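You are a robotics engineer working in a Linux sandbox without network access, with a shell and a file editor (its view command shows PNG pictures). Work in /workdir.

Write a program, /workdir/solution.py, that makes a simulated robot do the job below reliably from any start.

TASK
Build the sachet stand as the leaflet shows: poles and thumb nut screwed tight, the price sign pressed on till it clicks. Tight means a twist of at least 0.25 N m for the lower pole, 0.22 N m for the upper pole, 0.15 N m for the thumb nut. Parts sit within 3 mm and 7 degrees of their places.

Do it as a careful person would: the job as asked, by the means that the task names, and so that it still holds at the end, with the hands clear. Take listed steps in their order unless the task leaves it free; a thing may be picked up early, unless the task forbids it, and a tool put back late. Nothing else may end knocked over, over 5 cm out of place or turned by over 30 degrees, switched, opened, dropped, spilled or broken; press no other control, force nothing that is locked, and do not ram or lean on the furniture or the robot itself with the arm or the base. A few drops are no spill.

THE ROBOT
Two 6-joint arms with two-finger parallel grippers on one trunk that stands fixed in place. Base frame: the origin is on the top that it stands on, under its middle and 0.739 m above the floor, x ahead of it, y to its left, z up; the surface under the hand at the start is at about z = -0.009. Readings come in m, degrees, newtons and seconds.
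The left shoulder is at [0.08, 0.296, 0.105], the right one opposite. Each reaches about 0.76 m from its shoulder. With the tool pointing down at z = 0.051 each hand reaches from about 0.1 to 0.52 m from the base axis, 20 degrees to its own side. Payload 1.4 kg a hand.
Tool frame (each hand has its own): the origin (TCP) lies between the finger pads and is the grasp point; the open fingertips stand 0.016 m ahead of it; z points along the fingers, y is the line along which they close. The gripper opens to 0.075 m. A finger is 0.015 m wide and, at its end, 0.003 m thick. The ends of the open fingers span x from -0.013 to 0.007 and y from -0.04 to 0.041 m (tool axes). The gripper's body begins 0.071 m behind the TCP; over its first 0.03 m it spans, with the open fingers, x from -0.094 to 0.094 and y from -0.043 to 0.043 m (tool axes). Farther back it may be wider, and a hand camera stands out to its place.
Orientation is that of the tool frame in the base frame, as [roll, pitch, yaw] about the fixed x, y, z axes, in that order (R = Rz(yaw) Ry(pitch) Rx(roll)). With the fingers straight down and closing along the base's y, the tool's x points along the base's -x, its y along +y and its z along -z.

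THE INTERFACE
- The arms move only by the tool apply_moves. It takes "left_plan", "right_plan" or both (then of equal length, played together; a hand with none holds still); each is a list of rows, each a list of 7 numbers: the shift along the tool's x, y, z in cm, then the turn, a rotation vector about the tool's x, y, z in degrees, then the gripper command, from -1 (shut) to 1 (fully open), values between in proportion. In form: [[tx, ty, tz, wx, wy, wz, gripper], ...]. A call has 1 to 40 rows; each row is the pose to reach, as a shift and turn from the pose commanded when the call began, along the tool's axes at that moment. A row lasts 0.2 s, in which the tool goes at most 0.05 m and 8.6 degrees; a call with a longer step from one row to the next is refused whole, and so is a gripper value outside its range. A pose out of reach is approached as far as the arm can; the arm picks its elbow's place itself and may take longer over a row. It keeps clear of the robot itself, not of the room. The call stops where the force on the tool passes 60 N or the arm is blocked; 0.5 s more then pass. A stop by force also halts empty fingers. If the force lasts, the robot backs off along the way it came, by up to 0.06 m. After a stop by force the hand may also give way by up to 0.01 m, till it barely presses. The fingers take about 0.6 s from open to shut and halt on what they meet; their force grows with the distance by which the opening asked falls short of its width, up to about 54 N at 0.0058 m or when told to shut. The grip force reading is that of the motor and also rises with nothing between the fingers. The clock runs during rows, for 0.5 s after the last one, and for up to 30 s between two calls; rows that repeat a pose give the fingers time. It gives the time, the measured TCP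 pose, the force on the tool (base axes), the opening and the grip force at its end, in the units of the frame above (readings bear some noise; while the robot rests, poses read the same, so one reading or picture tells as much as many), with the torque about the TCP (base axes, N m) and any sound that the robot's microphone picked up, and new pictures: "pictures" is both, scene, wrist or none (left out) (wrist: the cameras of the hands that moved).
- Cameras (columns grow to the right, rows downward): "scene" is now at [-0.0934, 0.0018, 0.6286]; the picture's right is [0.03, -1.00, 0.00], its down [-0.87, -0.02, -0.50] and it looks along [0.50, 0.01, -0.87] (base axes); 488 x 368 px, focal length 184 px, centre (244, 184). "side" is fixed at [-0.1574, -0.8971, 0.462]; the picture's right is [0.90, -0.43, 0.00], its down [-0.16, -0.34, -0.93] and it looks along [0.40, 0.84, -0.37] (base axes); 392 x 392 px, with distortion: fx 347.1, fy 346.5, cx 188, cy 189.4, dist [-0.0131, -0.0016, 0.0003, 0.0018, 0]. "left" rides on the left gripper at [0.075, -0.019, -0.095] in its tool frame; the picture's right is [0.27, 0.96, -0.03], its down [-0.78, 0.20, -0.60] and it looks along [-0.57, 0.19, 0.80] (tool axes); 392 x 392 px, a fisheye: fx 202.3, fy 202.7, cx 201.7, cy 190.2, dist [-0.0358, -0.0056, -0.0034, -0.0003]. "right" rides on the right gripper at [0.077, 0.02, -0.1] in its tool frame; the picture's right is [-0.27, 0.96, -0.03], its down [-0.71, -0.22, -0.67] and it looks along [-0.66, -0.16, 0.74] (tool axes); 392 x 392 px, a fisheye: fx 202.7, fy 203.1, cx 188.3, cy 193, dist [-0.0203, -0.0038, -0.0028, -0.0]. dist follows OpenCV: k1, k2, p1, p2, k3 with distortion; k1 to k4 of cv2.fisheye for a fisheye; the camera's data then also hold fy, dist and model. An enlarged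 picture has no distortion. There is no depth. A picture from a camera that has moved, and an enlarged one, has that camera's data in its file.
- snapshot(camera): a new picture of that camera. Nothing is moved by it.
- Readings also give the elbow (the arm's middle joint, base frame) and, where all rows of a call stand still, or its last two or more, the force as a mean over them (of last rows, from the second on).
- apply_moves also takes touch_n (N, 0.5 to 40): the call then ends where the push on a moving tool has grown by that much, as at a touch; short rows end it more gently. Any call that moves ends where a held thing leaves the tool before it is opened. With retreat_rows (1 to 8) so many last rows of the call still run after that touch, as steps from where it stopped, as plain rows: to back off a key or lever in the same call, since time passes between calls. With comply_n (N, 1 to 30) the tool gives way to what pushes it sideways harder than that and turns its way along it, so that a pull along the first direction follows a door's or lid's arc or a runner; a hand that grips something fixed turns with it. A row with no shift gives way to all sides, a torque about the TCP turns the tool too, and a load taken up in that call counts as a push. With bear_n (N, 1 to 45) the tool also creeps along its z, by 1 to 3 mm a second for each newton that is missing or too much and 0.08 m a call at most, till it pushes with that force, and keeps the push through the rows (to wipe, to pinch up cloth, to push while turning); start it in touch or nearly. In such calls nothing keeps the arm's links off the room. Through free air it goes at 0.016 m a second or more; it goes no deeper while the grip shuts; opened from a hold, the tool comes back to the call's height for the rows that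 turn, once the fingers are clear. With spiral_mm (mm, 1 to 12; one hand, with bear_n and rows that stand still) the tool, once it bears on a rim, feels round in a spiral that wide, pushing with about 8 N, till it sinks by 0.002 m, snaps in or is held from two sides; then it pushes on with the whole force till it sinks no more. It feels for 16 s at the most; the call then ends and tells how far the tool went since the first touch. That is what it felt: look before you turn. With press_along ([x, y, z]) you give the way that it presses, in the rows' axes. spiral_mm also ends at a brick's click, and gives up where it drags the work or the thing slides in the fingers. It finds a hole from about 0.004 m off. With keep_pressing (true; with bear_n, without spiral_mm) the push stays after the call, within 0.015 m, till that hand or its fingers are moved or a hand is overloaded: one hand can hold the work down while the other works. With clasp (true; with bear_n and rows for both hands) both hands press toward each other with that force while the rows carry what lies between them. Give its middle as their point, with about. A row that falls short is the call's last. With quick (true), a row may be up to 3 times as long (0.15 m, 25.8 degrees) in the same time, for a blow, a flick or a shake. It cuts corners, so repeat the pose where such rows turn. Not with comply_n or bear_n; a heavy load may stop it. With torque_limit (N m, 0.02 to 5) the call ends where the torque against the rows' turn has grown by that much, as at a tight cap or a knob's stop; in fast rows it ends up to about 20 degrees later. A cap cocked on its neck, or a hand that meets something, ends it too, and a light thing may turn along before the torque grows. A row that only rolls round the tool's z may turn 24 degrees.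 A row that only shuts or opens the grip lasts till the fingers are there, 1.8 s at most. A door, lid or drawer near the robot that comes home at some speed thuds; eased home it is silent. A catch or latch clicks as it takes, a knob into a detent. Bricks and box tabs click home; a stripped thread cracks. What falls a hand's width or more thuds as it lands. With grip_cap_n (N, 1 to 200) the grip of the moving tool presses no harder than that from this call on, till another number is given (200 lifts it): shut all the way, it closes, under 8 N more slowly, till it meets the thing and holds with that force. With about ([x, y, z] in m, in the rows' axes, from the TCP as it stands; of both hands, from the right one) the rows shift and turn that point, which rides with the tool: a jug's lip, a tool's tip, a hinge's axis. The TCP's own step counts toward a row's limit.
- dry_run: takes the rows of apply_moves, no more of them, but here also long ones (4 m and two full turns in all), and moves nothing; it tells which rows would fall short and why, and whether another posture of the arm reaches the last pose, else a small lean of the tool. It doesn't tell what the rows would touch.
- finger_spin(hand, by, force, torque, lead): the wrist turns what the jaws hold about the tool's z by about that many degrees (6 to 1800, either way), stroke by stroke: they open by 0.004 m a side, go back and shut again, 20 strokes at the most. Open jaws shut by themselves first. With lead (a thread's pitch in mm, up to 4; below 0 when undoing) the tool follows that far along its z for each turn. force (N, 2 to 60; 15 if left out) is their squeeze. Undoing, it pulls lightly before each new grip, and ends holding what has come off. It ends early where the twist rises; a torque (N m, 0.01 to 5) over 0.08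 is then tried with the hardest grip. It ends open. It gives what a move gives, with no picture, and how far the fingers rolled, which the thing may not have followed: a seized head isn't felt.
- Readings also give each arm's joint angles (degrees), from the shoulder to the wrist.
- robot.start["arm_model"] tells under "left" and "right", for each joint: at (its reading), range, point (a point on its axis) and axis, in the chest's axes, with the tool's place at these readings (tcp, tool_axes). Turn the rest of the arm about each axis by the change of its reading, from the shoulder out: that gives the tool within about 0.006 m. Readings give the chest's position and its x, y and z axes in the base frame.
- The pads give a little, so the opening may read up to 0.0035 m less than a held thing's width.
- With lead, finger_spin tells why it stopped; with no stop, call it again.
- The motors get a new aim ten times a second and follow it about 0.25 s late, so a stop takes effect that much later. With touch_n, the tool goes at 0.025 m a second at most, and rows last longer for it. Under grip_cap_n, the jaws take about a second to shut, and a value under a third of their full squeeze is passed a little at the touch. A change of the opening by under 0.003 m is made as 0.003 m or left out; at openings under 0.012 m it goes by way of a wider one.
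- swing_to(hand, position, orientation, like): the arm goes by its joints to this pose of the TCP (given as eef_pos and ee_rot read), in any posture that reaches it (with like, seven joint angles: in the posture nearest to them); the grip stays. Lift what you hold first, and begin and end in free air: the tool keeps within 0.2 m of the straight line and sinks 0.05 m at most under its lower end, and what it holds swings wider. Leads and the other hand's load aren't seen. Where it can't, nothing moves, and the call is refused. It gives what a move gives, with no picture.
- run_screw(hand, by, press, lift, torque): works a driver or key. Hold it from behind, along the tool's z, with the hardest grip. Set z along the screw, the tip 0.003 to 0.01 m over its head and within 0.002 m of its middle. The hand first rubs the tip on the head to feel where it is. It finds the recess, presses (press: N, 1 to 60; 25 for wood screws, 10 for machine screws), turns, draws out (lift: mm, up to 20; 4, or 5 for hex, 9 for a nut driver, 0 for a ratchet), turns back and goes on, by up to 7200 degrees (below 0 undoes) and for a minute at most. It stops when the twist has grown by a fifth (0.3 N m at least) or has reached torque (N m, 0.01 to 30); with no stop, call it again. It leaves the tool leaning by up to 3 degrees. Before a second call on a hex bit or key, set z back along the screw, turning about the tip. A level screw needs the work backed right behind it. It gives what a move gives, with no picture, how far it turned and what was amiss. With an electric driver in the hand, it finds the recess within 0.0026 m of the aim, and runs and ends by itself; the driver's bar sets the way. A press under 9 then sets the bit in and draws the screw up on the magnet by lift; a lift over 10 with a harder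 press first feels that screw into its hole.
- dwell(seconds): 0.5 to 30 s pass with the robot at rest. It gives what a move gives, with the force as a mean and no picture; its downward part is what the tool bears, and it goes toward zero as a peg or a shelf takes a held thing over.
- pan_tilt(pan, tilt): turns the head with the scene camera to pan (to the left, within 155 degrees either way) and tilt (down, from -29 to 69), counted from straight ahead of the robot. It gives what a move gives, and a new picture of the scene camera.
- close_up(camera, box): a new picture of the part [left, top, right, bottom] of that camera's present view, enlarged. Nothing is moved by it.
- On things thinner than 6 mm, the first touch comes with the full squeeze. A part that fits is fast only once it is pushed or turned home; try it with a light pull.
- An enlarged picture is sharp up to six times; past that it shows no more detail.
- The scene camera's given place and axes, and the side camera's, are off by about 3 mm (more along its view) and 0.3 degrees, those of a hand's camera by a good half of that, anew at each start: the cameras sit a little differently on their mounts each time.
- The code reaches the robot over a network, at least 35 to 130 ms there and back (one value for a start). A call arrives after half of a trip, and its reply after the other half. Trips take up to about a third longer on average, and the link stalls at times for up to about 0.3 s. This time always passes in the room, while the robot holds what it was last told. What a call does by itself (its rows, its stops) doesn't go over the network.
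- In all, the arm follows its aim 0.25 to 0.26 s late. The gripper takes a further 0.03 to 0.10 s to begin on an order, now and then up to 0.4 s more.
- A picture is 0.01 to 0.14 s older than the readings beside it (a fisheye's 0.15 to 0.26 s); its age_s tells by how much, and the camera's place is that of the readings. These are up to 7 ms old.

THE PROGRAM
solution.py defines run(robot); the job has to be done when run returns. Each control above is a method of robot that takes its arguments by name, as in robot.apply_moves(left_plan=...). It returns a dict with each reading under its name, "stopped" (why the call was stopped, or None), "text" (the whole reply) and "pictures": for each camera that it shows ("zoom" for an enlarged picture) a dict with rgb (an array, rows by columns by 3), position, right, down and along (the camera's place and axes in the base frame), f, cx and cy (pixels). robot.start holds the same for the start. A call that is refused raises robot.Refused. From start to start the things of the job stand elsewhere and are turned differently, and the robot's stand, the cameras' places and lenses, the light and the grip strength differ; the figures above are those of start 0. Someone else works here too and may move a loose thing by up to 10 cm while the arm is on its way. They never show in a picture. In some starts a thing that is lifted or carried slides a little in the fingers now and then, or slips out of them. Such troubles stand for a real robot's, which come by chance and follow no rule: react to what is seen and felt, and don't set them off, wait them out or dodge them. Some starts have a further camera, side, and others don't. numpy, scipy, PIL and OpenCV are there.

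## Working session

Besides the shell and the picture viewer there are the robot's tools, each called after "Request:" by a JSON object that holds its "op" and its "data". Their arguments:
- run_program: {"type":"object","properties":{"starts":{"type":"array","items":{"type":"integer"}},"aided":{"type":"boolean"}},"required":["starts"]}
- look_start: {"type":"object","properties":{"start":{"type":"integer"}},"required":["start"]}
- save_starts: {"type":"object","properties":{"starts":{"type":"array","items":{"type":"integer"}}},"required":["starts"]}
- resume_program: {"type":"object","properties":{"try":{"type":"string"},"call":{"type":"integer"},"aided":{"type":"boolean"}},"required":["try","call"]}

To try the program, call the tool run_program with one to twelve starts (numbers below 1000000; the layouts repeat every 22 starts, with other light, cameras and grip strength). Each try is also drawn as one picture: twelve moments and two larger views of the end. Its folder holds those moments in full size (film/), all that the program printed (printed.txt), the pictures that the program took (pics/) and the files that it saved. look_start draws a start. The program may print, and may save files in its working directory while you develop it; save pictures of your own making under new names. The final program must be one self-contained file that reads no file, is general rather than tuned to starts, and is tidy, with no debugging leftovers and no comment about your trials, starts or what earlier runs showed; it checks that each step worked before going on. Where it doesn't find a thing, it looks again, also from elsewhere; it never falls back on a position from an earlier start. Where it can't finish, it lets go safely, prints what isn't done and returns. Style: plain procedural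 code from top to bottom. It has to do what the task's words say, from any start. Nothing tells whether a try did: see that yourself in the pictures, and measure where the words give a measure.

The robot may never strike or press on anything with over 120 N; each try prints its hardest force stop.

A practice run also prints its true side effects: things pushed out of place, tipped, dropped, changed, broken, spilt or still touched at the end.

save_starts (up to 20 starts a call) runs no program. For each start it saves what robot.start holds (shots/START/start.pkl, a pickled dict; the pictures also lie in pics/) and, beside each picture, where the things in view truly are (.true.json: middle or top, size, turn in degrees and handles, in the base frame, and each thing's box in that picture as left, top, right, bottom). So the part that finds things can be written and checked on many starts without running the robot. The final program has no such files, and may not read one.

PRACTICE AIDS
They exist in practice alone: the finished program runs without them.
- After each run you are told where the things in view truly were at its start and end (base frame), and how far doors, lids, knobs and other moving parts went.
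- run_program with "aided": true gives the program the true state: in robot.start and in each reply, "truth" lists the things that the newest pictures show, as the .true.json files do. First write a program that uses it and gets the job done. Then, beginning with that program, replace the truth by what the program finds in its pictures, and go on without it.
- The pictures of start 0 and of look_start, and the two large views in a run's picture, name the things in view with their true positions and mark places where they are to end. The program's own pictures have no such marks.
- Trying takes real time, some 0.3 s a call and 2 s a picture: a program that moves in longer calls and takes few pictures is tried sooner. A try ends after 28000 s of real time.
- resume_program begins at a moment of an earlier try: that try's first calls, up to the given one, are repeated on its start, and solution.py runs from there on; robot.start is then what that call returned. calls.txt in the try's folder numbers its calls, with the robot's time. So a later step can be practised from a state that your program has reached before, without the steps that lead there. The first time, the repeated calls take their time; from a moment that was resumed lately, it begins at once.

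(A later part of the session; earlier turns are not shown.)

Request:
{"op": "run_program", "data": {"starts": [219,220,221,223,225,227,228,229,235,236,240,261]}}

```text
start 219: the program ran to its end; ended at 1887 s after 1072 calls; force stops 0; side effects: none; picture: runs/056_start219/film.png
truly, at the start (base frame, m): stand foot middle [0.354, 0.086, 0.012], turned -80.0 degrees; collar middle [0.189, 0.389, -0.001], turned 95.0 degrees; slotted hub middle [0.139, -0.215, 0.003], turned 14.0 degrees; hook arm middle [0.171, 0.189, 0.005], turned -152.0 degrees; hook arm middle [0.154, 0.293, 0.005], turned -105.0 degrees; hook arm middle [0.294, 0.21, 0.005], turned -62.0 degrees; hook arm middle [0.386, 0.237, 0.005], turned -69.0 degrees; hook arm middle [0.386, 0.353, 0.005], turned -168.0 degrees; hook arm middle [0.344, 0.448, 0.005], turned 177.0 degrees; hub cover middle [0.469, -0.132, -0.004], turned -117.0 degrees; lower pole middle [0.331, 0.299, 0.004], turned 2.0 degrees; upper pole middle [0.377, -0.137, 0.052], turned -45.0 degrees; thumb nut middle [0.226, -0.177, -0.002], turned -111.0 degrees; price sign middle [0.131, 0.044, 0.008], turned 159.0 degrees; plug-in bulb middle [0.379, -0.285, 0.001], turned -90.0 degrees; rosette middle [0.426, -0.309, 0.001], turned -60.0 degrees
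truly, at the end (base frame, m): stand foot middle [0.343, 0.084, 0.012], turned -103.0 degrees; collar middle [0.343, 0.085, 0.016], turned -45.0 degrees; slotted hub middle [0.343, 0.084, 0.172], turned 39.0 degrees; hook arm middle [0.382, 0.115, 0.177], turned 39.0 degrees; hook arm middle [0.336, 0.132, 0.177], turned 99.0 degrees; hook arm middle [0.389, 0.066, 0.177], turned -21.0 degrees; hook arm middle [0.351, 0.035, 0.177], turned -81.0 degrees; hook arm middle [0.297, 0.101, 0.177], turned 159.0 degrees; hook arm middle [0.305, 0.053, 0.177], turned -141.0 degrees; hub cover middle [0.343, 0.084, 0.186], turned -145.0 degrees; lower pole middle [0.343, 0.084, 0.062], turned 109.0 degrees; upper pole middle [0.343, 0.084, 0.151], turned -139.0 degrees; thumb nut middle [0.343, 0.084, 0.196], turned 130.0 degrees; price sign middle [0.343, 0.084, 0.218], turned -135.0 degrees; plug-in bulb middle [0.233, -0.317, 0.001], turned -61.0 degrees; plug-in bulb middle [0.36, -0.37, 0.001], turned -121.0 degrees
The sachet stand is built.

start 220: the program ran to its end; ended at 1921 s after 1045 calls; force stops 0; side effects: none; picture: runs/056_start220/film.png
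truly, at the start (base frame, m): stand foot middle [0.367, -0.145, 0.012], turned 101.0 degrees; collar middle [0.339, 0.037, -0.002], turned -59.0 degrees; slotted hub middle [0.352, 0.192, 0.002], turned -12.0 degrees; hook arm middle [0.099, 0.002, 0.004], turned 108.0 degrees; hook arm middle [0.166, -0.24, 0.004], turned -36.0 degrees; hook arm middle [0.249, -0.004, 0.004], turned -110.0 degrees; hook arm middle [0.221, 0.103, 0.004], turned -138.0 degrees; hook arm middle [0.139, -0.024, 0.004], turned -87.0 degrees; hook arm middle [0.466, 0.037, 0.004], turned -115.0 degrees; hub cover middle [0.413, -0.403, -0.005], turned 106.0 degrees; lower pole middle [0.209, -0.133, 0.004], turned -123.0 degrees; upper pole middle [0.492, -0.244, 0.054], turned -118.0 degrees; thumb nut middle [0.262, -0.29, -0.003], turned 159.0 degrees; price sign middle [0.176, -0.353, 0.008], turned 105.0 degrees; rosette middle [0.347, -0.512, 0.0], turned -44.0 degrees; rosette middle [0.428, -0.551, 0.0], turned -125.0 degrees
truly, at the end (base frame, m): stand foot middle [0.367, -0.145, 0.012], turned 97.0 degrees; collar middle [0.367, -0.144, 0.016], turned -94.0 degrees; slotted hub middle [0.366, -0.145, 0.181], turned -131.0 degrees; hook arm middle [0.349, -0.096, 0.186], turned 109.0 degrees; hook arm middle [0.418, -0.155, 0.186], turned -11.0 degrees; hook arm middle [0.332, -0.184, 0.186], turned -131.0 degrees; hook arm middle [0.384, -0.194, 0.186], turned -71.0 degrees; hook arm middle [0.315, -0.135, 0.186], turned 169.0 degrees; hook arm middle [0.4, -0.105, 0.186], turned 49.0 degrees; hub cover middle [0.366, -0.145, 0.196], turned 143.0 degrees; lower pole middle [0.367, -0.145, 0.065], turned 101.0 degrees; upper pole middle [0.367, -0.145, 0.159], turned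 37.0 degrees; thumb nut middle [0.367, -0.145, 0.206], turned -172.0 degrees; price sign middle [0.367, -0.145, 0.229], turned -177.0 degrees; plug-in bulb middle [0.164, -0.479, 0.001], turned -46.0 degrees; plug-in bulb middle [0.213, -0.498, 0.001], turned -106.0 degrees
The sachet stand is built.

start 221: the program ran to its end; ended at 1907 s after 1090 calls; force stops 0; side effects: none; picture: runs/056_start221/film.png
truly, at the start (base frame, m): stand foot middle [0.356, -0.074, 0.021], turned -109.0 degrees; collar middle [0.266, -0.25, 0.007], turned 112.0 degrees; slotted hub middle [0.125, -0.102, 0.011], turned -50.0 degrees; hook arm middle [0.185, 0.233, 0.013], turned -139.0 degrees; hook arm middle [0.253, -0.006, 0.013], turned -112.0 degrees; hook arm middle [0.471, -0.119, 0.013], turned -94.0 degrees; hook arm middle [0.419, 0.125, 0.013], turned -54.0 degrees; hook arm middle [0.468, 0.135, 0.013], turned 105.0 degrees; hook arm middle [0.336, 0.178, 0.013], turned -99.0 degrees; hub cover middle [0.35, -0.327, 0.004], turned -42.0 degrees; lower pole middle [0.279, 0.189, 0.012], turned -79.0 degrees; upper pole middle [0.494, -0.227, 0.064], turned -125.0 degrees; thumb nut middle [0.18, 0.108, 0.006], turned 137.0 degrees; price sign middle [0.265, 0.101, 0.016], turned -103.0 degrees; rosette middle [0.423, -0.403, 0.008], turned -97.0 degrees; rosette middle [0.349, -0.422, 0.008], turned -113.0 degrees
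truly, at the end (base frame, m): stand foot middle [0.356, -0.074, 0.021], turned -113.0 degrees; collar middle [0.356, -0.075, 0.025], turned 123.0 degrees; slotted hub middle [0.356, -0.074, 0.193], turned 124.0 degrees; hook arm middle [0.326, -0.03, 0.199], turned 124.0 degrees; hook arm middle [0.303, -0.079, 0.199], turned -176.0 degrees; hook arm middle [0.379, -0.026, 0.199], turned 64.0 degrees; hook arm middle [0.333, -0.123, 0.199], turned -116.0 degrees; hook arm middle [0.409, -0.07, 0.199], turned 4.0 degrees; hook arm middle [0.386, -0.119, 0.199], turned -56.0 degrees; hub cover middle [0.355, -0.074, 0.209], turned 19.0 degrees; lower pole middle [0.356, -0.074, 0.075], turned 77.0 degrees; upper pole middle [0.356, -0.074, 0.172], turned 57.0 degrees; thumb nut middle [0.356, -0.074, 0.22], turned 82.0 degrees; price sign middle [0.356, -0.074, 0.243], turned -132.0 degrees; plug-in bulb middle [0.276, -0.426, 0.008], turned -112.0 degrees; rosette middle [0.349, -0.422, 0.008], turned -113.0 degrees
The sachet stand is built.

start 223: the program ran to its end; ended at 1823 s after 1047 calls; force stops 0; side effects: none; picture: runs/056_start223/film.png
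truly, at the start (base frame, m): stand foot middle [0.332, 0.036, 0.019], turned -105.0 degrees; collar middle [0.309, -0.144, 0.006], turned 61.0 degrees; slotted hub middle [0.454, 0.003, 0.01], turned -74.0 degrees; hook arm middle [0.481, 0.215, 0.012], turned -41.0 degrees; hook arm middle [0.119, 0.01, 0.012], turned -37.0 degrees; hook arm middle [0.475, 0.152, 0.012], turned -171.0 degrees; hook arm middle [0.509, 0.384, 0.012], turned -112.0 degrees; hook arm middle [0.269, -0.272, 0.012], turned 78.0 degrees; hook arm middle [0.127, 0.279, 0.012], turned 76.0 degrees; hub cover middle [0.18, -0.091, 0.003], turned 179.0 degrees; lower pole middle [0.328, 0.356, 0.011], turned -124.0 degrees; upper pole middle [0.396, -0.136, 0.061], turned -145.0 degrees; thumb nut middle [0.175, 0.056, 0.005], turned -174.0 degrees; price sign middle [0.256, 0.152, 0.015], turned 84.0 degrees; rosette middle [0.405, -0.412, 0.007], turned -71.0 degrees; rosette middle [0.304, -0.375, 0.007], turned -83.0 degrees
truly, at the end (base frame, m): stand foot middle [0.334, 0.036, 0.019], turned -114.0 degrees; collar middle [0.334, 0.035, 0.023], turned 64.0 degrees; slotted hub middle [0.334, 0.036, 0.188], turned -137.0 degrees; hook arm middle [0.346, -0.015, 0.193], turned -77.0 degrees; hook arm middle [0.284, 0.051, 0.193], turned 163.0 degrees; hook arm middle [0.296, 0.0, 0.193], turned -137.0 degrees; hook arm middle [0.372, 0.072, 0.193], turned 43.0 degrees; hook arm middle [0.384, 0.021, 0.193], turned -17.0 degrees; hook arm middle [0.322, 0.087, 0.193], turned 103.0 degrees; hub cover middle [0.334, 0.036, 0.203], turned -149.0 degrees; lower pole middle [0.334, 0.036, 0.072], turned -9.0 degrees; upper pole middle [0.334, 0.036, 0.167], turned 96.0 degrees; thumb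 nut middle [0.334, 0.036, 0.214], turned 50.0 degrees; price sign middle [0.334, 0.036, 0.236], turned 109.0 degrees; plug-in bulb middle [0.232, -0.369, 0.007], turned -128.0 degrees; rosette middle [0.304, -0.375, 0.007], turned -83.0 degrees
The sachet stand is built.

start 225: the program ran to its end; ended at 1949 s after 1123 calls; force stops 0; side effects: none; picture: runs/056_start225/film.png
truly, at the start (base frame, m): stand foot middle [0.407, 0.215, 0.019], turned -123.0 degrees; collar middle [0.464, 0.496, 0.004], turned 82.0 degrees; slotted hub middle [0.36, 0.56, 0.008], turned -62.0 degrees; hook arm middle [0.242, 0.278, 0.011], turned -126.0 degrees; hook arm middle [0.12, 0.435, 0.011], turned 14.0 degrees; hook arm middle [0.191, 0.483, 0.011], turned 104.0 degrees; hook arm middle [0.273, 0.361, 0.011], turned 160.0 degrees; hook arm middle [0.243, 0.576, 0.011], turned 145.0 degrees; hook arm middle [0.487, 0.411, 0.011], turned -7.0 degrees; hub cover middle [0.24, 0.028, 0.001], turned -170.0 degrees; lower pole middle [0.542, -0.029, 0.01], turned 138.0 degrees; upper pole middle [0.41, 0.03, 0.064], turned -90.0 degrees; thumb nut middle [0.337, 0.014, 0.003], turned -51.0 degrees; price sign middle [0.251, 0.168, 0.014], turned -49.0 degrees; rosette middle [0.416, -0.289, 0.005], turned -75.0 degrees; rosette middle [0.48, -0.256, 0.005], turned -74.0 degrees
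truly, at the end (base frame, m): stand foot middle [0.405, 0.214, 0.019], turned -129.0 degrees; collar middle [0.405, 0.215, 0.023], turned 27.0 degrees; slotted hub middle [0.405, 0.214, 0.2], turned -162.0 degrees; hook arm middle [0.352, 0.197, 0.206], turned -162.0 degrees; hook arm middle [0.447, 0.176, 0.206], turned -42.0 degrees; hook arm middle [0.459, 0.231, 0.206], turned 18.0 degrees; hook arm middle [0.393, 0.159, 0.206], turned -102.0 degrees; hook arm middle [0.418, 0.269, 0.206], turned 78.0 degrees; hook arm middle [0.364, 0.252, 0.206], turned 138.0 degrees; hub cover middle [0.405, 0.214, 0.216], turned -139.0 degrees; lower pole middle [0.405, 0.214, 0.075], turned -171.0 degrees; upper pole middle [0.405, 0.214, 0.177], turned 152.0 degrees; thumb nut middle [0.405, 0.214, 0.228], turned -73.0 degrees; price sign middle [0.405, 0.214, 0.253], turned 5.0 degrees; rosette middle [0.313, -0.249, 0.005], turned -68.0 degrees; plug-in bulb middle [0.332, -0.192, 0.005], turned -36.0 degrees
The sachet stand is built.

start 227: the program ran to its end; ended at 1953 s after 1095 calls; force stops 0; side effects: none; picture: runs/056_start227/film.png
truly, at the start (base frame, m): stand foot middle [0.359, 0.176, 0.013], turned 102.0 degrees; collar middle [0.422, 0.326, -0.001], turned -143.0 degrees; slotted hub middle [0.203, -0.013, 0.003], turned -167.0 degrees; hook arm middle [0.213, 0.136, 0.005], turned 148.0 degrees; hook arm middle [0.499, -0.07, 0.005], turned -92.0 degrees; hook arm middle [0.371, 0.433, 0.005], turned 83.0 degrees; hook arm middle [0.424, 0.476, 0.005], turned 128.0 degrees; hook arm middle [0.156, 0.222, 0.005], turned 155.0 degrees; hook arm middle [0.087, 0.46, 0.005], turned -22.0 degrees; hub cover middle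 [0.372, -0.142, -0.004], turned 43.0 degrees; lower pole middle [0.325, 0.306, 0.005], turned -38.0 degrees; upper pole middle [0.44, 0.01, 0.058], turned -50.0 degrees; thumb nut middle [0.371, -0.023, -0.002], turned -79.0 degrees; price sign middle [0.44, 0.576, 0.009], turned 141.0 degrees; rosette middle [0.451, -0.269, 0.0], turned -99.0 degrees; rosette middle [0.408, -0.352, 0.0], turned -146.0 degrees
truly, at the end (base frame, m): stand foot middle [0.359, 0.176, 0.013], turned 100.0 degrees; collar middle [0.358, 0.176, 0.018], turned -170.0 degrees; slotted hub middle [0.359, 0.177, 0.19], turned -176.0 degrees; hook arm middle [0.389, 0.131, 0.196], turned -56.0 degrees; hook arm middle [0.414, 0.18, 0.196], turned 4.0 degrees; hook arm middle [0.304, 0.173, 0.196], turned -176.0 degrees; hook arm middle [0.335, 0.128, 0.196], turned -116.0 degrees; hook arm middle [0.328, 0.222, 0.196], turned 124.0 degrees; hook arm middle [0.383, 0.226, 0.196], turned 64.0 degrees; hub cover middle [0.359, 0.177, 0.206], turned 79.0 degrees; lower pole middle [0.359, 0.176, 0.068], turned -27.0 degrees; upper pole middle [0.359, 0.176, 0.168], turned 132.0 degrees; thumb nut middle [0.359, 0.176, 0.217], turned -173.0 degrees; price sign middle [0.359, 0.176, 0.241], turned 82.0 degrees; plug-in bulb middle [0.295, -0.304, 0.001], turned -139.0 degrees; plug-in bulb middle [0.224, -0.314, 0.001], turned -46.0 degrees
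The sachet stand is built.

start 228: the program ran to its end; ended at 1959 s after 1098 calls; force stops 0; side effects: none; picture: runs/056_start228/film.png
truly, at the start (base frame, m): stand foot middle [0.383, 0.069, 0.018], turned -68.0 degrees; collar middle [0.1, -0.164, 0.004], turned 142.0 degrees; slotted hub middle [0.233, -0.299, 0.008], turned -40.0 degrees; hook arm middle [0.105, 0.033, 0.01], turned -129.0 degrees; hook arm middle [0.195, 0.074, 0.01], turned 163.0 degrees; hook arm middle [0.234, 0.03, 0.01], turned 6.0 degrees; hook arm middle [0.15, 0.188, 0.01], turned -13.0 degrees; hook arm middle [0.16, 0.273, 0.01], turned -149.0 degrees; hook arm middle [0.321, 0.216, 0.01], turned -124.0 degrees; hub cover middle [0.363, -0.294, 0.0], turned 93.0 degrees; lower pole middle [0.249, -0.142, 0.009], turned -152.0 degrees; upper pole middle [0.363, -0.153, 0.063], turned -102.0 degrees; thumb nut middle [0.464, 0.215, 0.003], turned -129.0 degrees; price sign middle [0.276, 0.356, 0.013], turned 178.0 degrees; rosette middle [0.456, -0.359, 0.005], turned -140.0 degrees; rosette middle [0.375, -0.393, 0.005], turned -64.0 degrees
truly, at the end (base frame, m): stand foot middle [0.383, 0.069, 0.018], turned -76.0 degrees; collar middle [0.383, 0.069, 0.022], turned -158.0 degrees; slotted hub middle [0.383, 0.069, 0.196], turned -73.0 degrees; hook arm middle [0.4, 0.017, 0.202], turned -73.0 degrees; hook arm middle [0.329, 0.082, 0.202], turned 167.0 degrees; hook arm middle [0.437, 0.057, 0.202], turned -13.0 degrees; hook arm middle [0.367, 0.122, 0.202], turned 107.0 degrees; hook arm middle [0.421, 0.11, 0.202], turned 47.0 degrees; hook arm middle [0.346, 0.029, 0.202], turned -133.0 degrees; hub cover middle [0.383,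 0.07, 0.212], turned 141.0 degrees; lower pole middle [0.383, 0.069, 0.074], turned -120.0 degrees; upper pole middle [0.383, 0.069, 0.174], turned 45.0 degrees; thumb nut middle [0.383, 0.069, 0.223], turned 60.0 degrees; price sign middle [0.383, 0.069, 0.247], turned 100.0 degrees; plug-in bulb middle [0.313, -0.389, 0.006], turned -49.0 degrees; rosette middle [0.375, -0.393, 0.005], turned -64.0 degrees
The sachet stand is built.

start 229: the program ran to its end; ended at 2664 s after 1569 calls; force stops 0; side effects: none; picture: runs/056_start229/film.png
truly, at the start (base frame, m): stand foot middle [0.338, -0.039, 0.014], turned 92.0 degrees; collar middle [0.108, -0.189, 0.0], turned 176.0 degrees; slotted hub middle [0.234, -0.133, 0.004], turned -2.0 degrees; hook arm middle [0.298, 0.354, 0.006], turned -6.0 degrees; hook arm middle [0.167, -0.038, 0.006], turned -26.0 degrees; hook arm middle [0.23, 0.027, 0.006], turned -85.0 degrees; hook arm middle [0.382, 0.196, 0.006], turned -65.0 degrees; hook arm middle [0.002, -0.167, 0.006], turned -16.0 degrees; hook arm middle [0.209, 0.19, 0.006], turned -69.0 degrees; hub cover middle [0.22, -0.286, -0.002], turned 66.0 degrees; lower pole middle [0.298, 0.24, 0.006], turned -172.0 degrees; upper pole middle [0.324, -0.147, 0.054], turned -101.0 degrees; thumb nut middle [0.169, 0.072, 0.0], turned -88.0 degrees; price sign middle [0.425, 0.253, 0.009], turned -81.0 degrees; rosette middle [0.33, -0.393, 0.002], turned -65.0 degrees; rosette middle [0.343, -0.474, 0.002], turned -77.0 degrees
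truly, at the end (base frame, m): stand foot middle [0.338, -0.04, 0.014], turned 90.0 degrees; collar middle [0.338, -0.04, 0.018], turned 154.0 degrees; slotted hub middle [0.338, -0.04, 0.176], turned 40.0 degrees; hook arm middle [0.227, 0.129, 0.006], turned -109.0 degrees; hook arm middle [0.313, -0.229, 0.006], turned -161.0 degrees; hook arm middle [0.372, 0.152, 0.006], turned -127.0 degrees; hook arm middle [0.299, -0.072, 0.178], turned -140.0 degrees; hook arm middle [0.336, -0.289, 0.006], turned 178.0 degrees; hook arm middle [0.167, -0.03, 0.006], turned -123.0 degrees; hub cover middle [0.22, -0.286, -0.002], turned 66.0 degrees; lower pole middle [0.338, -0.04, 0.064], turned 41.0 degrees; upper pole middle [0.338, -0.04, 0.155], turned -73.0 degrees; thumb nut middle [0.169, 0.072, 0.0], turned -88.0 degrees; price sign middle [0.425, 0.253, 0.009], turned -81.0 degrees; rosette middle [0.33, -0.393, 0.002], turned -65.0 degrees; rosette middle [0.252, -0.454, 0.002], turned -39.0 degrees
Not done: hook 2
Not done: hook 3
Not done: hook 4
Not done: hook 5
Not done: hook 6
Not done: cover
Not done: nut
Not done: sign

start 235: the program ran to its end; ended at 1983 s after 1124 calls; force stops 0; side effects: none; picture: runs/056_start235/film.png
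truly, at the start (base frame, m): stand foot middle [0.368, 0.06, 0.013], turned 90.0 degrees; collar middle [0.449, 0.222, -0.002], turned 154.0 degrees; slotted hub middle [0.337, 0.452, 0.003], turned -76.0 degrees; hook arm middle [0.459, 0.382, 0.005], turned 25.0 degrees; hook arm middle [0.074, 0.105, 0.005], turned -11.0 degrees; hook arm middle [0.483, 0.312, 0.005], turned 172.0 degrees; hook arm middle [0.177, 0.045, 0.005], turned -158.0 degrees; hook arm middle [0.381, 0.271, 0.005], turned 5.0 degrees; hook arm middle [0.293, 0.377, 0.005], turned -48.0 degrees; hub cover middle [0.472, -0.204, -0.005], turned -10.0 degrees; lower pole middle [0.476, 0.097, 0.004], turned 121.0 degrees; upper pole middle [0.364, -0.094, 0.057], turned -101.0 degrees; thumb nut middle [0.275, -0.044, -0.003], turned -56.0 degrees; price sign middle [0.108, -0.032, 0.008], turned 165.0 degrees; rosette middle [0.336, -0.254, 0.0], turned -139.0 degrees; rosette middle [0.334, -0.352, 0.0], turned -132.0 degrees
truly, at the end (base frame, m): stand foot middle [0.368, 0.06, 0.013], turned 87.0 degrees; collar middle [0.368, 0.061, 0.017], turned 117.0 degrees; slotted hub middle [0.368, 0.06, 0.191], turned 161.0 degrees; hook arm middle [0.326, 0.024, 0.197], turned -139.0 degrees; hook arm middle [0.41, 0.096, 0.197], turned 41.0 degrees; hook arm middle [0.316, 0.078, 0.197], turned 161.0 degrees; hook arm middle [0.378, 0.006, 0.197], turned -79.0 degrees; hook arm middle [0.358, 0.114, 0.197], turned 101.0 degrees; hook arm middle [0.42, 0.042, 0.197], turned -19.0 degrees; hub cover middle [0.367, 0.06, 0.207], turned -35.0 degrees; lower pole middle [0.368, 0.06, 0.068], turned -110.0 degrees; upper pole middle [0.368, 0.06, 0.168], turned 92.0 degrees; thumb nut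 middle [0.368, 0.06, 0.218], turned -99.0 degrees; price sign middle [0.368, 0.06, 0.242], turned -64.0 degrees; plug-in bulb middle [0.236, -0.369, 0.001], turned -80.0 degrees; rosette middle [0.334, -0.352, 0.0], turned -132.0 degrees
The sachet stand is built.

start 236: the program ran to its end; ended at 2047 s after 1116 calls; force stops 0; side effects: none; picture: runs/056_start236/film.png
truly, at the start (base frame, m): stand foot middle [0.399, 0.289, 0.021], turned -167.0 degrees; collar middle [0.269, -0.061, 0.006], turned 72.0 degrees; slotted hub middle [0.366, 0.026, 0.01], turned -92.0 degrees; hook arm middle [0.24, 0.198, 0.013], turned 80.0 degrees; hook arm middle [0.454, 0.615, 0.013], turned 90.0 degrees; hook arm middle [0.329, 0.463, 0.013], turned -89.0 degrees; hook arm middle [0.258, 0.435, 0.013], turned -176.0 degrees; hook arm middle [0.059, 0.547, 0.013], turned 26.0 degrees; hook arm middle [0.097, 0.16, 0.013], turned -107.0 degrees; hub cover middle [0.185, 0.097, 0.003], turned 3.0 degrees; lower pole middle [0.51, 0.525, 0.012], turned -172.0 degrees; upper pole middle [0.365, 0.11, 0.064], turned -107.0 degrees; thumb nut middle [0.309, 0.605, 0.005], turned 5.0 degrees; price sign middle [0.228, 0.308, 0.016], turned -133.0 degrees; rosette middle [0.472, -0.325, 0.007], turned -132.0 degrees; rosette middle [0.37, -0.2, 0.007], turned -97.0 degrees
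truly, at the end (base frame, m): stand foot middle [0.393, 0.284, 0.021], turned 157.0 degrees; collar middle [0.393, 0.284, 0.025], turned 85.0 degrees; slotted hub middle [0.393, 0.284, 0.195], turned -100.0 degrees; hook arm middle [0.434, 0.25, 0.201], turned -40.0 degrees; hook arm middle [0.443, 0.303, 0.201], turned 20.0 degrees; hook arm middle [0.342, 0.265, 0.201], turned -160.0 degrees; hook arm middle [0.351, 0.319, 0.201], turned 140.0 degrees; hook arm middle [0.384, 0.231, 0.201], turned -100.0 degrees; hook arm middle [0.402, 0.337, 0.201], turned 80.0 degrees; hub cover middle [0.394, 0.283, 0.211], turned 101.0 degrees; lower pole middle [0.393, 0.284, 0.075], turned 121.0 degrees; upper pole middle [0.393, 0.284, 0.173], turned -129.0 degrees; thumb nut middle [0.393, 0.284, 0.222], turned 170.0 degrees; price sign middle [0.393, 0.284, 0.245], turned 148.0 degrees; lantern frame middle [0.328, -0.416, 0.026], turned -81.0 degrees; rosette middle [0.37, -0.2, 0.007], turned -97.0 degrees
The sachet stand is built.

start 240: the program ran to its end; ended at 1981 s after 1124 calls; force stops 0; side effects: none; picture: runs/056_start240/film.png
truly, at the start (base frame, m): stand foot middle [0.338, -0.052, 0.014], turned -104.0 degrees; collar middle [0.167, 0.005, -0.001], turned 117.0 degrees; slotted hub middle [0.197, -0.324, 0.003], turned -156.0 degrees; hook arm middle [0.392, 0.113, 0.006], turned 170.0 degrees; hook arm middle [0.264, 0.245, 0.006], turned -9.0 degrees; hook arm middle [0.379, 0.058, 0.006], turned -177.0 degrees; hook arm middle [0.365, 0.216, 0.006], turned -59.0 degrees; hook arm middle [0.068, 0.161, 0.006], turned 162.0 degrees; hook arm middle [0.165, 0.099, 0.006], turned -19.0 degrees; hub cover middle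 [0.34, -0.25, -0.004], turned -173.0 degrees; lower pole middle [0.25, -0.194, 0.005], turned -146.0 degrees; upper pole middle [0.355, -0.169, 0.058], turned -112.0 degrees; thumb nut middle [0.09, -0.131, -0.002], turned 80.0 degrees; price sign middle [0.395, 0.351, 0.009], turned -148.0 degrees; rosette middle [0.381, -0.457, 0.001], turned -144.0 degrees; rosette middle [0.292, -0.42, 0.001], turned -146.0 degrees
truly, at the end (base frame, m): stand foot middle [0.338, -0.052, 0.014], turned -108.0 degrees; collar middle [0.337, -0.052, 0.018], turned 73.0 degrees; slotted hub middle [0.338, -0.052, 0.192], turned -111.0 degrees; hook arm middle [0.372, -0.095, 0.198], turned -51.0 degrees; hook arm middle [0.318, -0.104, 0.198], turned -111.0 degrees; hook arm middle [0.303, -0.01, 0.198], turned 129.0 degrees; hook arm middle [0.392, -0.044, 0.198], turned 9.0 degrees; hook arm middle [0.283, -0.061, 0.198], turned -171.0 degrees; hook arm middle [0.357, -0.001, 0.198], turned 69.0 degrees; hub cover middle [0.338, -0.052, 0.208], turned -143.0 degrees; lower pole middle [0.338, -0.052, 0.069], turned 143.0 degrees; upper pole middle [0.338, -0.052, 0.17], turned 170.0 degrees; thumb nut middle [0.338, -0.052, 0.219], turned -117.0 degrees; price sign middle [0.338, -0.052, 0.244], turned -176.0 degrees; rosette middle [0.292, -0.42, 0.001], turned -146.0 degrees; plug-in bulb middle [0.212, -0.438, 0.001], turned -77.0 degrees
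The sachet stand is built.

start 261: the program ran to its end; ended at 2231 s after 1192 calls; force stops 0; side effects: none; picture: runs/056_start261/film.png
truly, at the start (base frame, m): stand foot middle [0.36, 0.056, 0.012], turned -115.0 degrees; collar middle [0.087, -0.09, -0.002], turned 2.0 degrees; slotted hub middle [0.136, 0.066, 0.002], turned 100.0 degrees; hook arm middle [0.173, 0.187, 0.004], turned 15.0 degrees; hook arm middle [0.141, 0.341, 0.004], turned -95.0 degrees; hook arm middle [0.384, 0.461, 0.004], turned 111.0 degrees; hook arm middle [0.238, 0.269, 0.004], turned -14.0 degrees; hook arm middle [0.333, -0.197, 0.004], turned 100.0 degrees; hook arm middle [0.49, 0.262, 0.004], turned 92.0 degrees; hub cover middle [0.214, -0.21, -0.005], turned -16.0 degrees; lower pole middle [0.45, 0.297, 0.003], turned 99.0 degrees; upper pole middle [0.396, -0.094, 0.053], turned -63.0 degrees; thumb nut middle [0.447, 0.136, -0.003], turned -111.0 degrees; price sign middle [0.402, 0.288, 0.007], turned 102.0 degrees; rosette middle [0.361, -0.294, -0.001], turned -99.0 degrees; rosette middle [0.423, -0.253, -0.001], turned -91.0 degrees
truly, at the end (base frame, m): stand foot middle [0.349, 0.061, 0.012], turned 171.0 degrees; collar middle [0.349, 0.062, 0.016], turned -101.0 degrees; slotted hub middle [0.349, 0.061, 0.178], turned 155.0 degrees; hook arm middle [0.354, 0.01, 0.183], turned -85.0 degrees; hook arm middle [0.345, 0.112, 0.183], turned 95.0 degrees; hook arm middle [0.391, 0.091, 0.183], turned 35.0 degrees; hook arm middle [0.302, 0.083, 0.183], turned 155.0 degrees; hook arm middle [0.307, 0.032, 0.183], turned -145.0 degrees; hook arm middle [0.396, 0.04, 0.183], turned -25.0 degrees; hub cover middle [0.349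, 0.062, 0.193], turned 21.0 degrees; lower pole middle [0.349, 0.061, 0.064], turned -134.0 degrees; upper pole middle [0.349, 0.061, 0.157], turned 131.0 degrees; thumb nut middle [0.349, 0.061, 0.203], turned 159.0 degrees; price sign middle [0.349, 0.061, 0.226], turned 55.0 degrees; plug-in bulb middle [0.288, -0.341, 0.0], turned -148.0 degrees; plug-in bulb middle [0.24, -0.298, 0.0], turned -78.0 degrees
The sachet stand is built.
```

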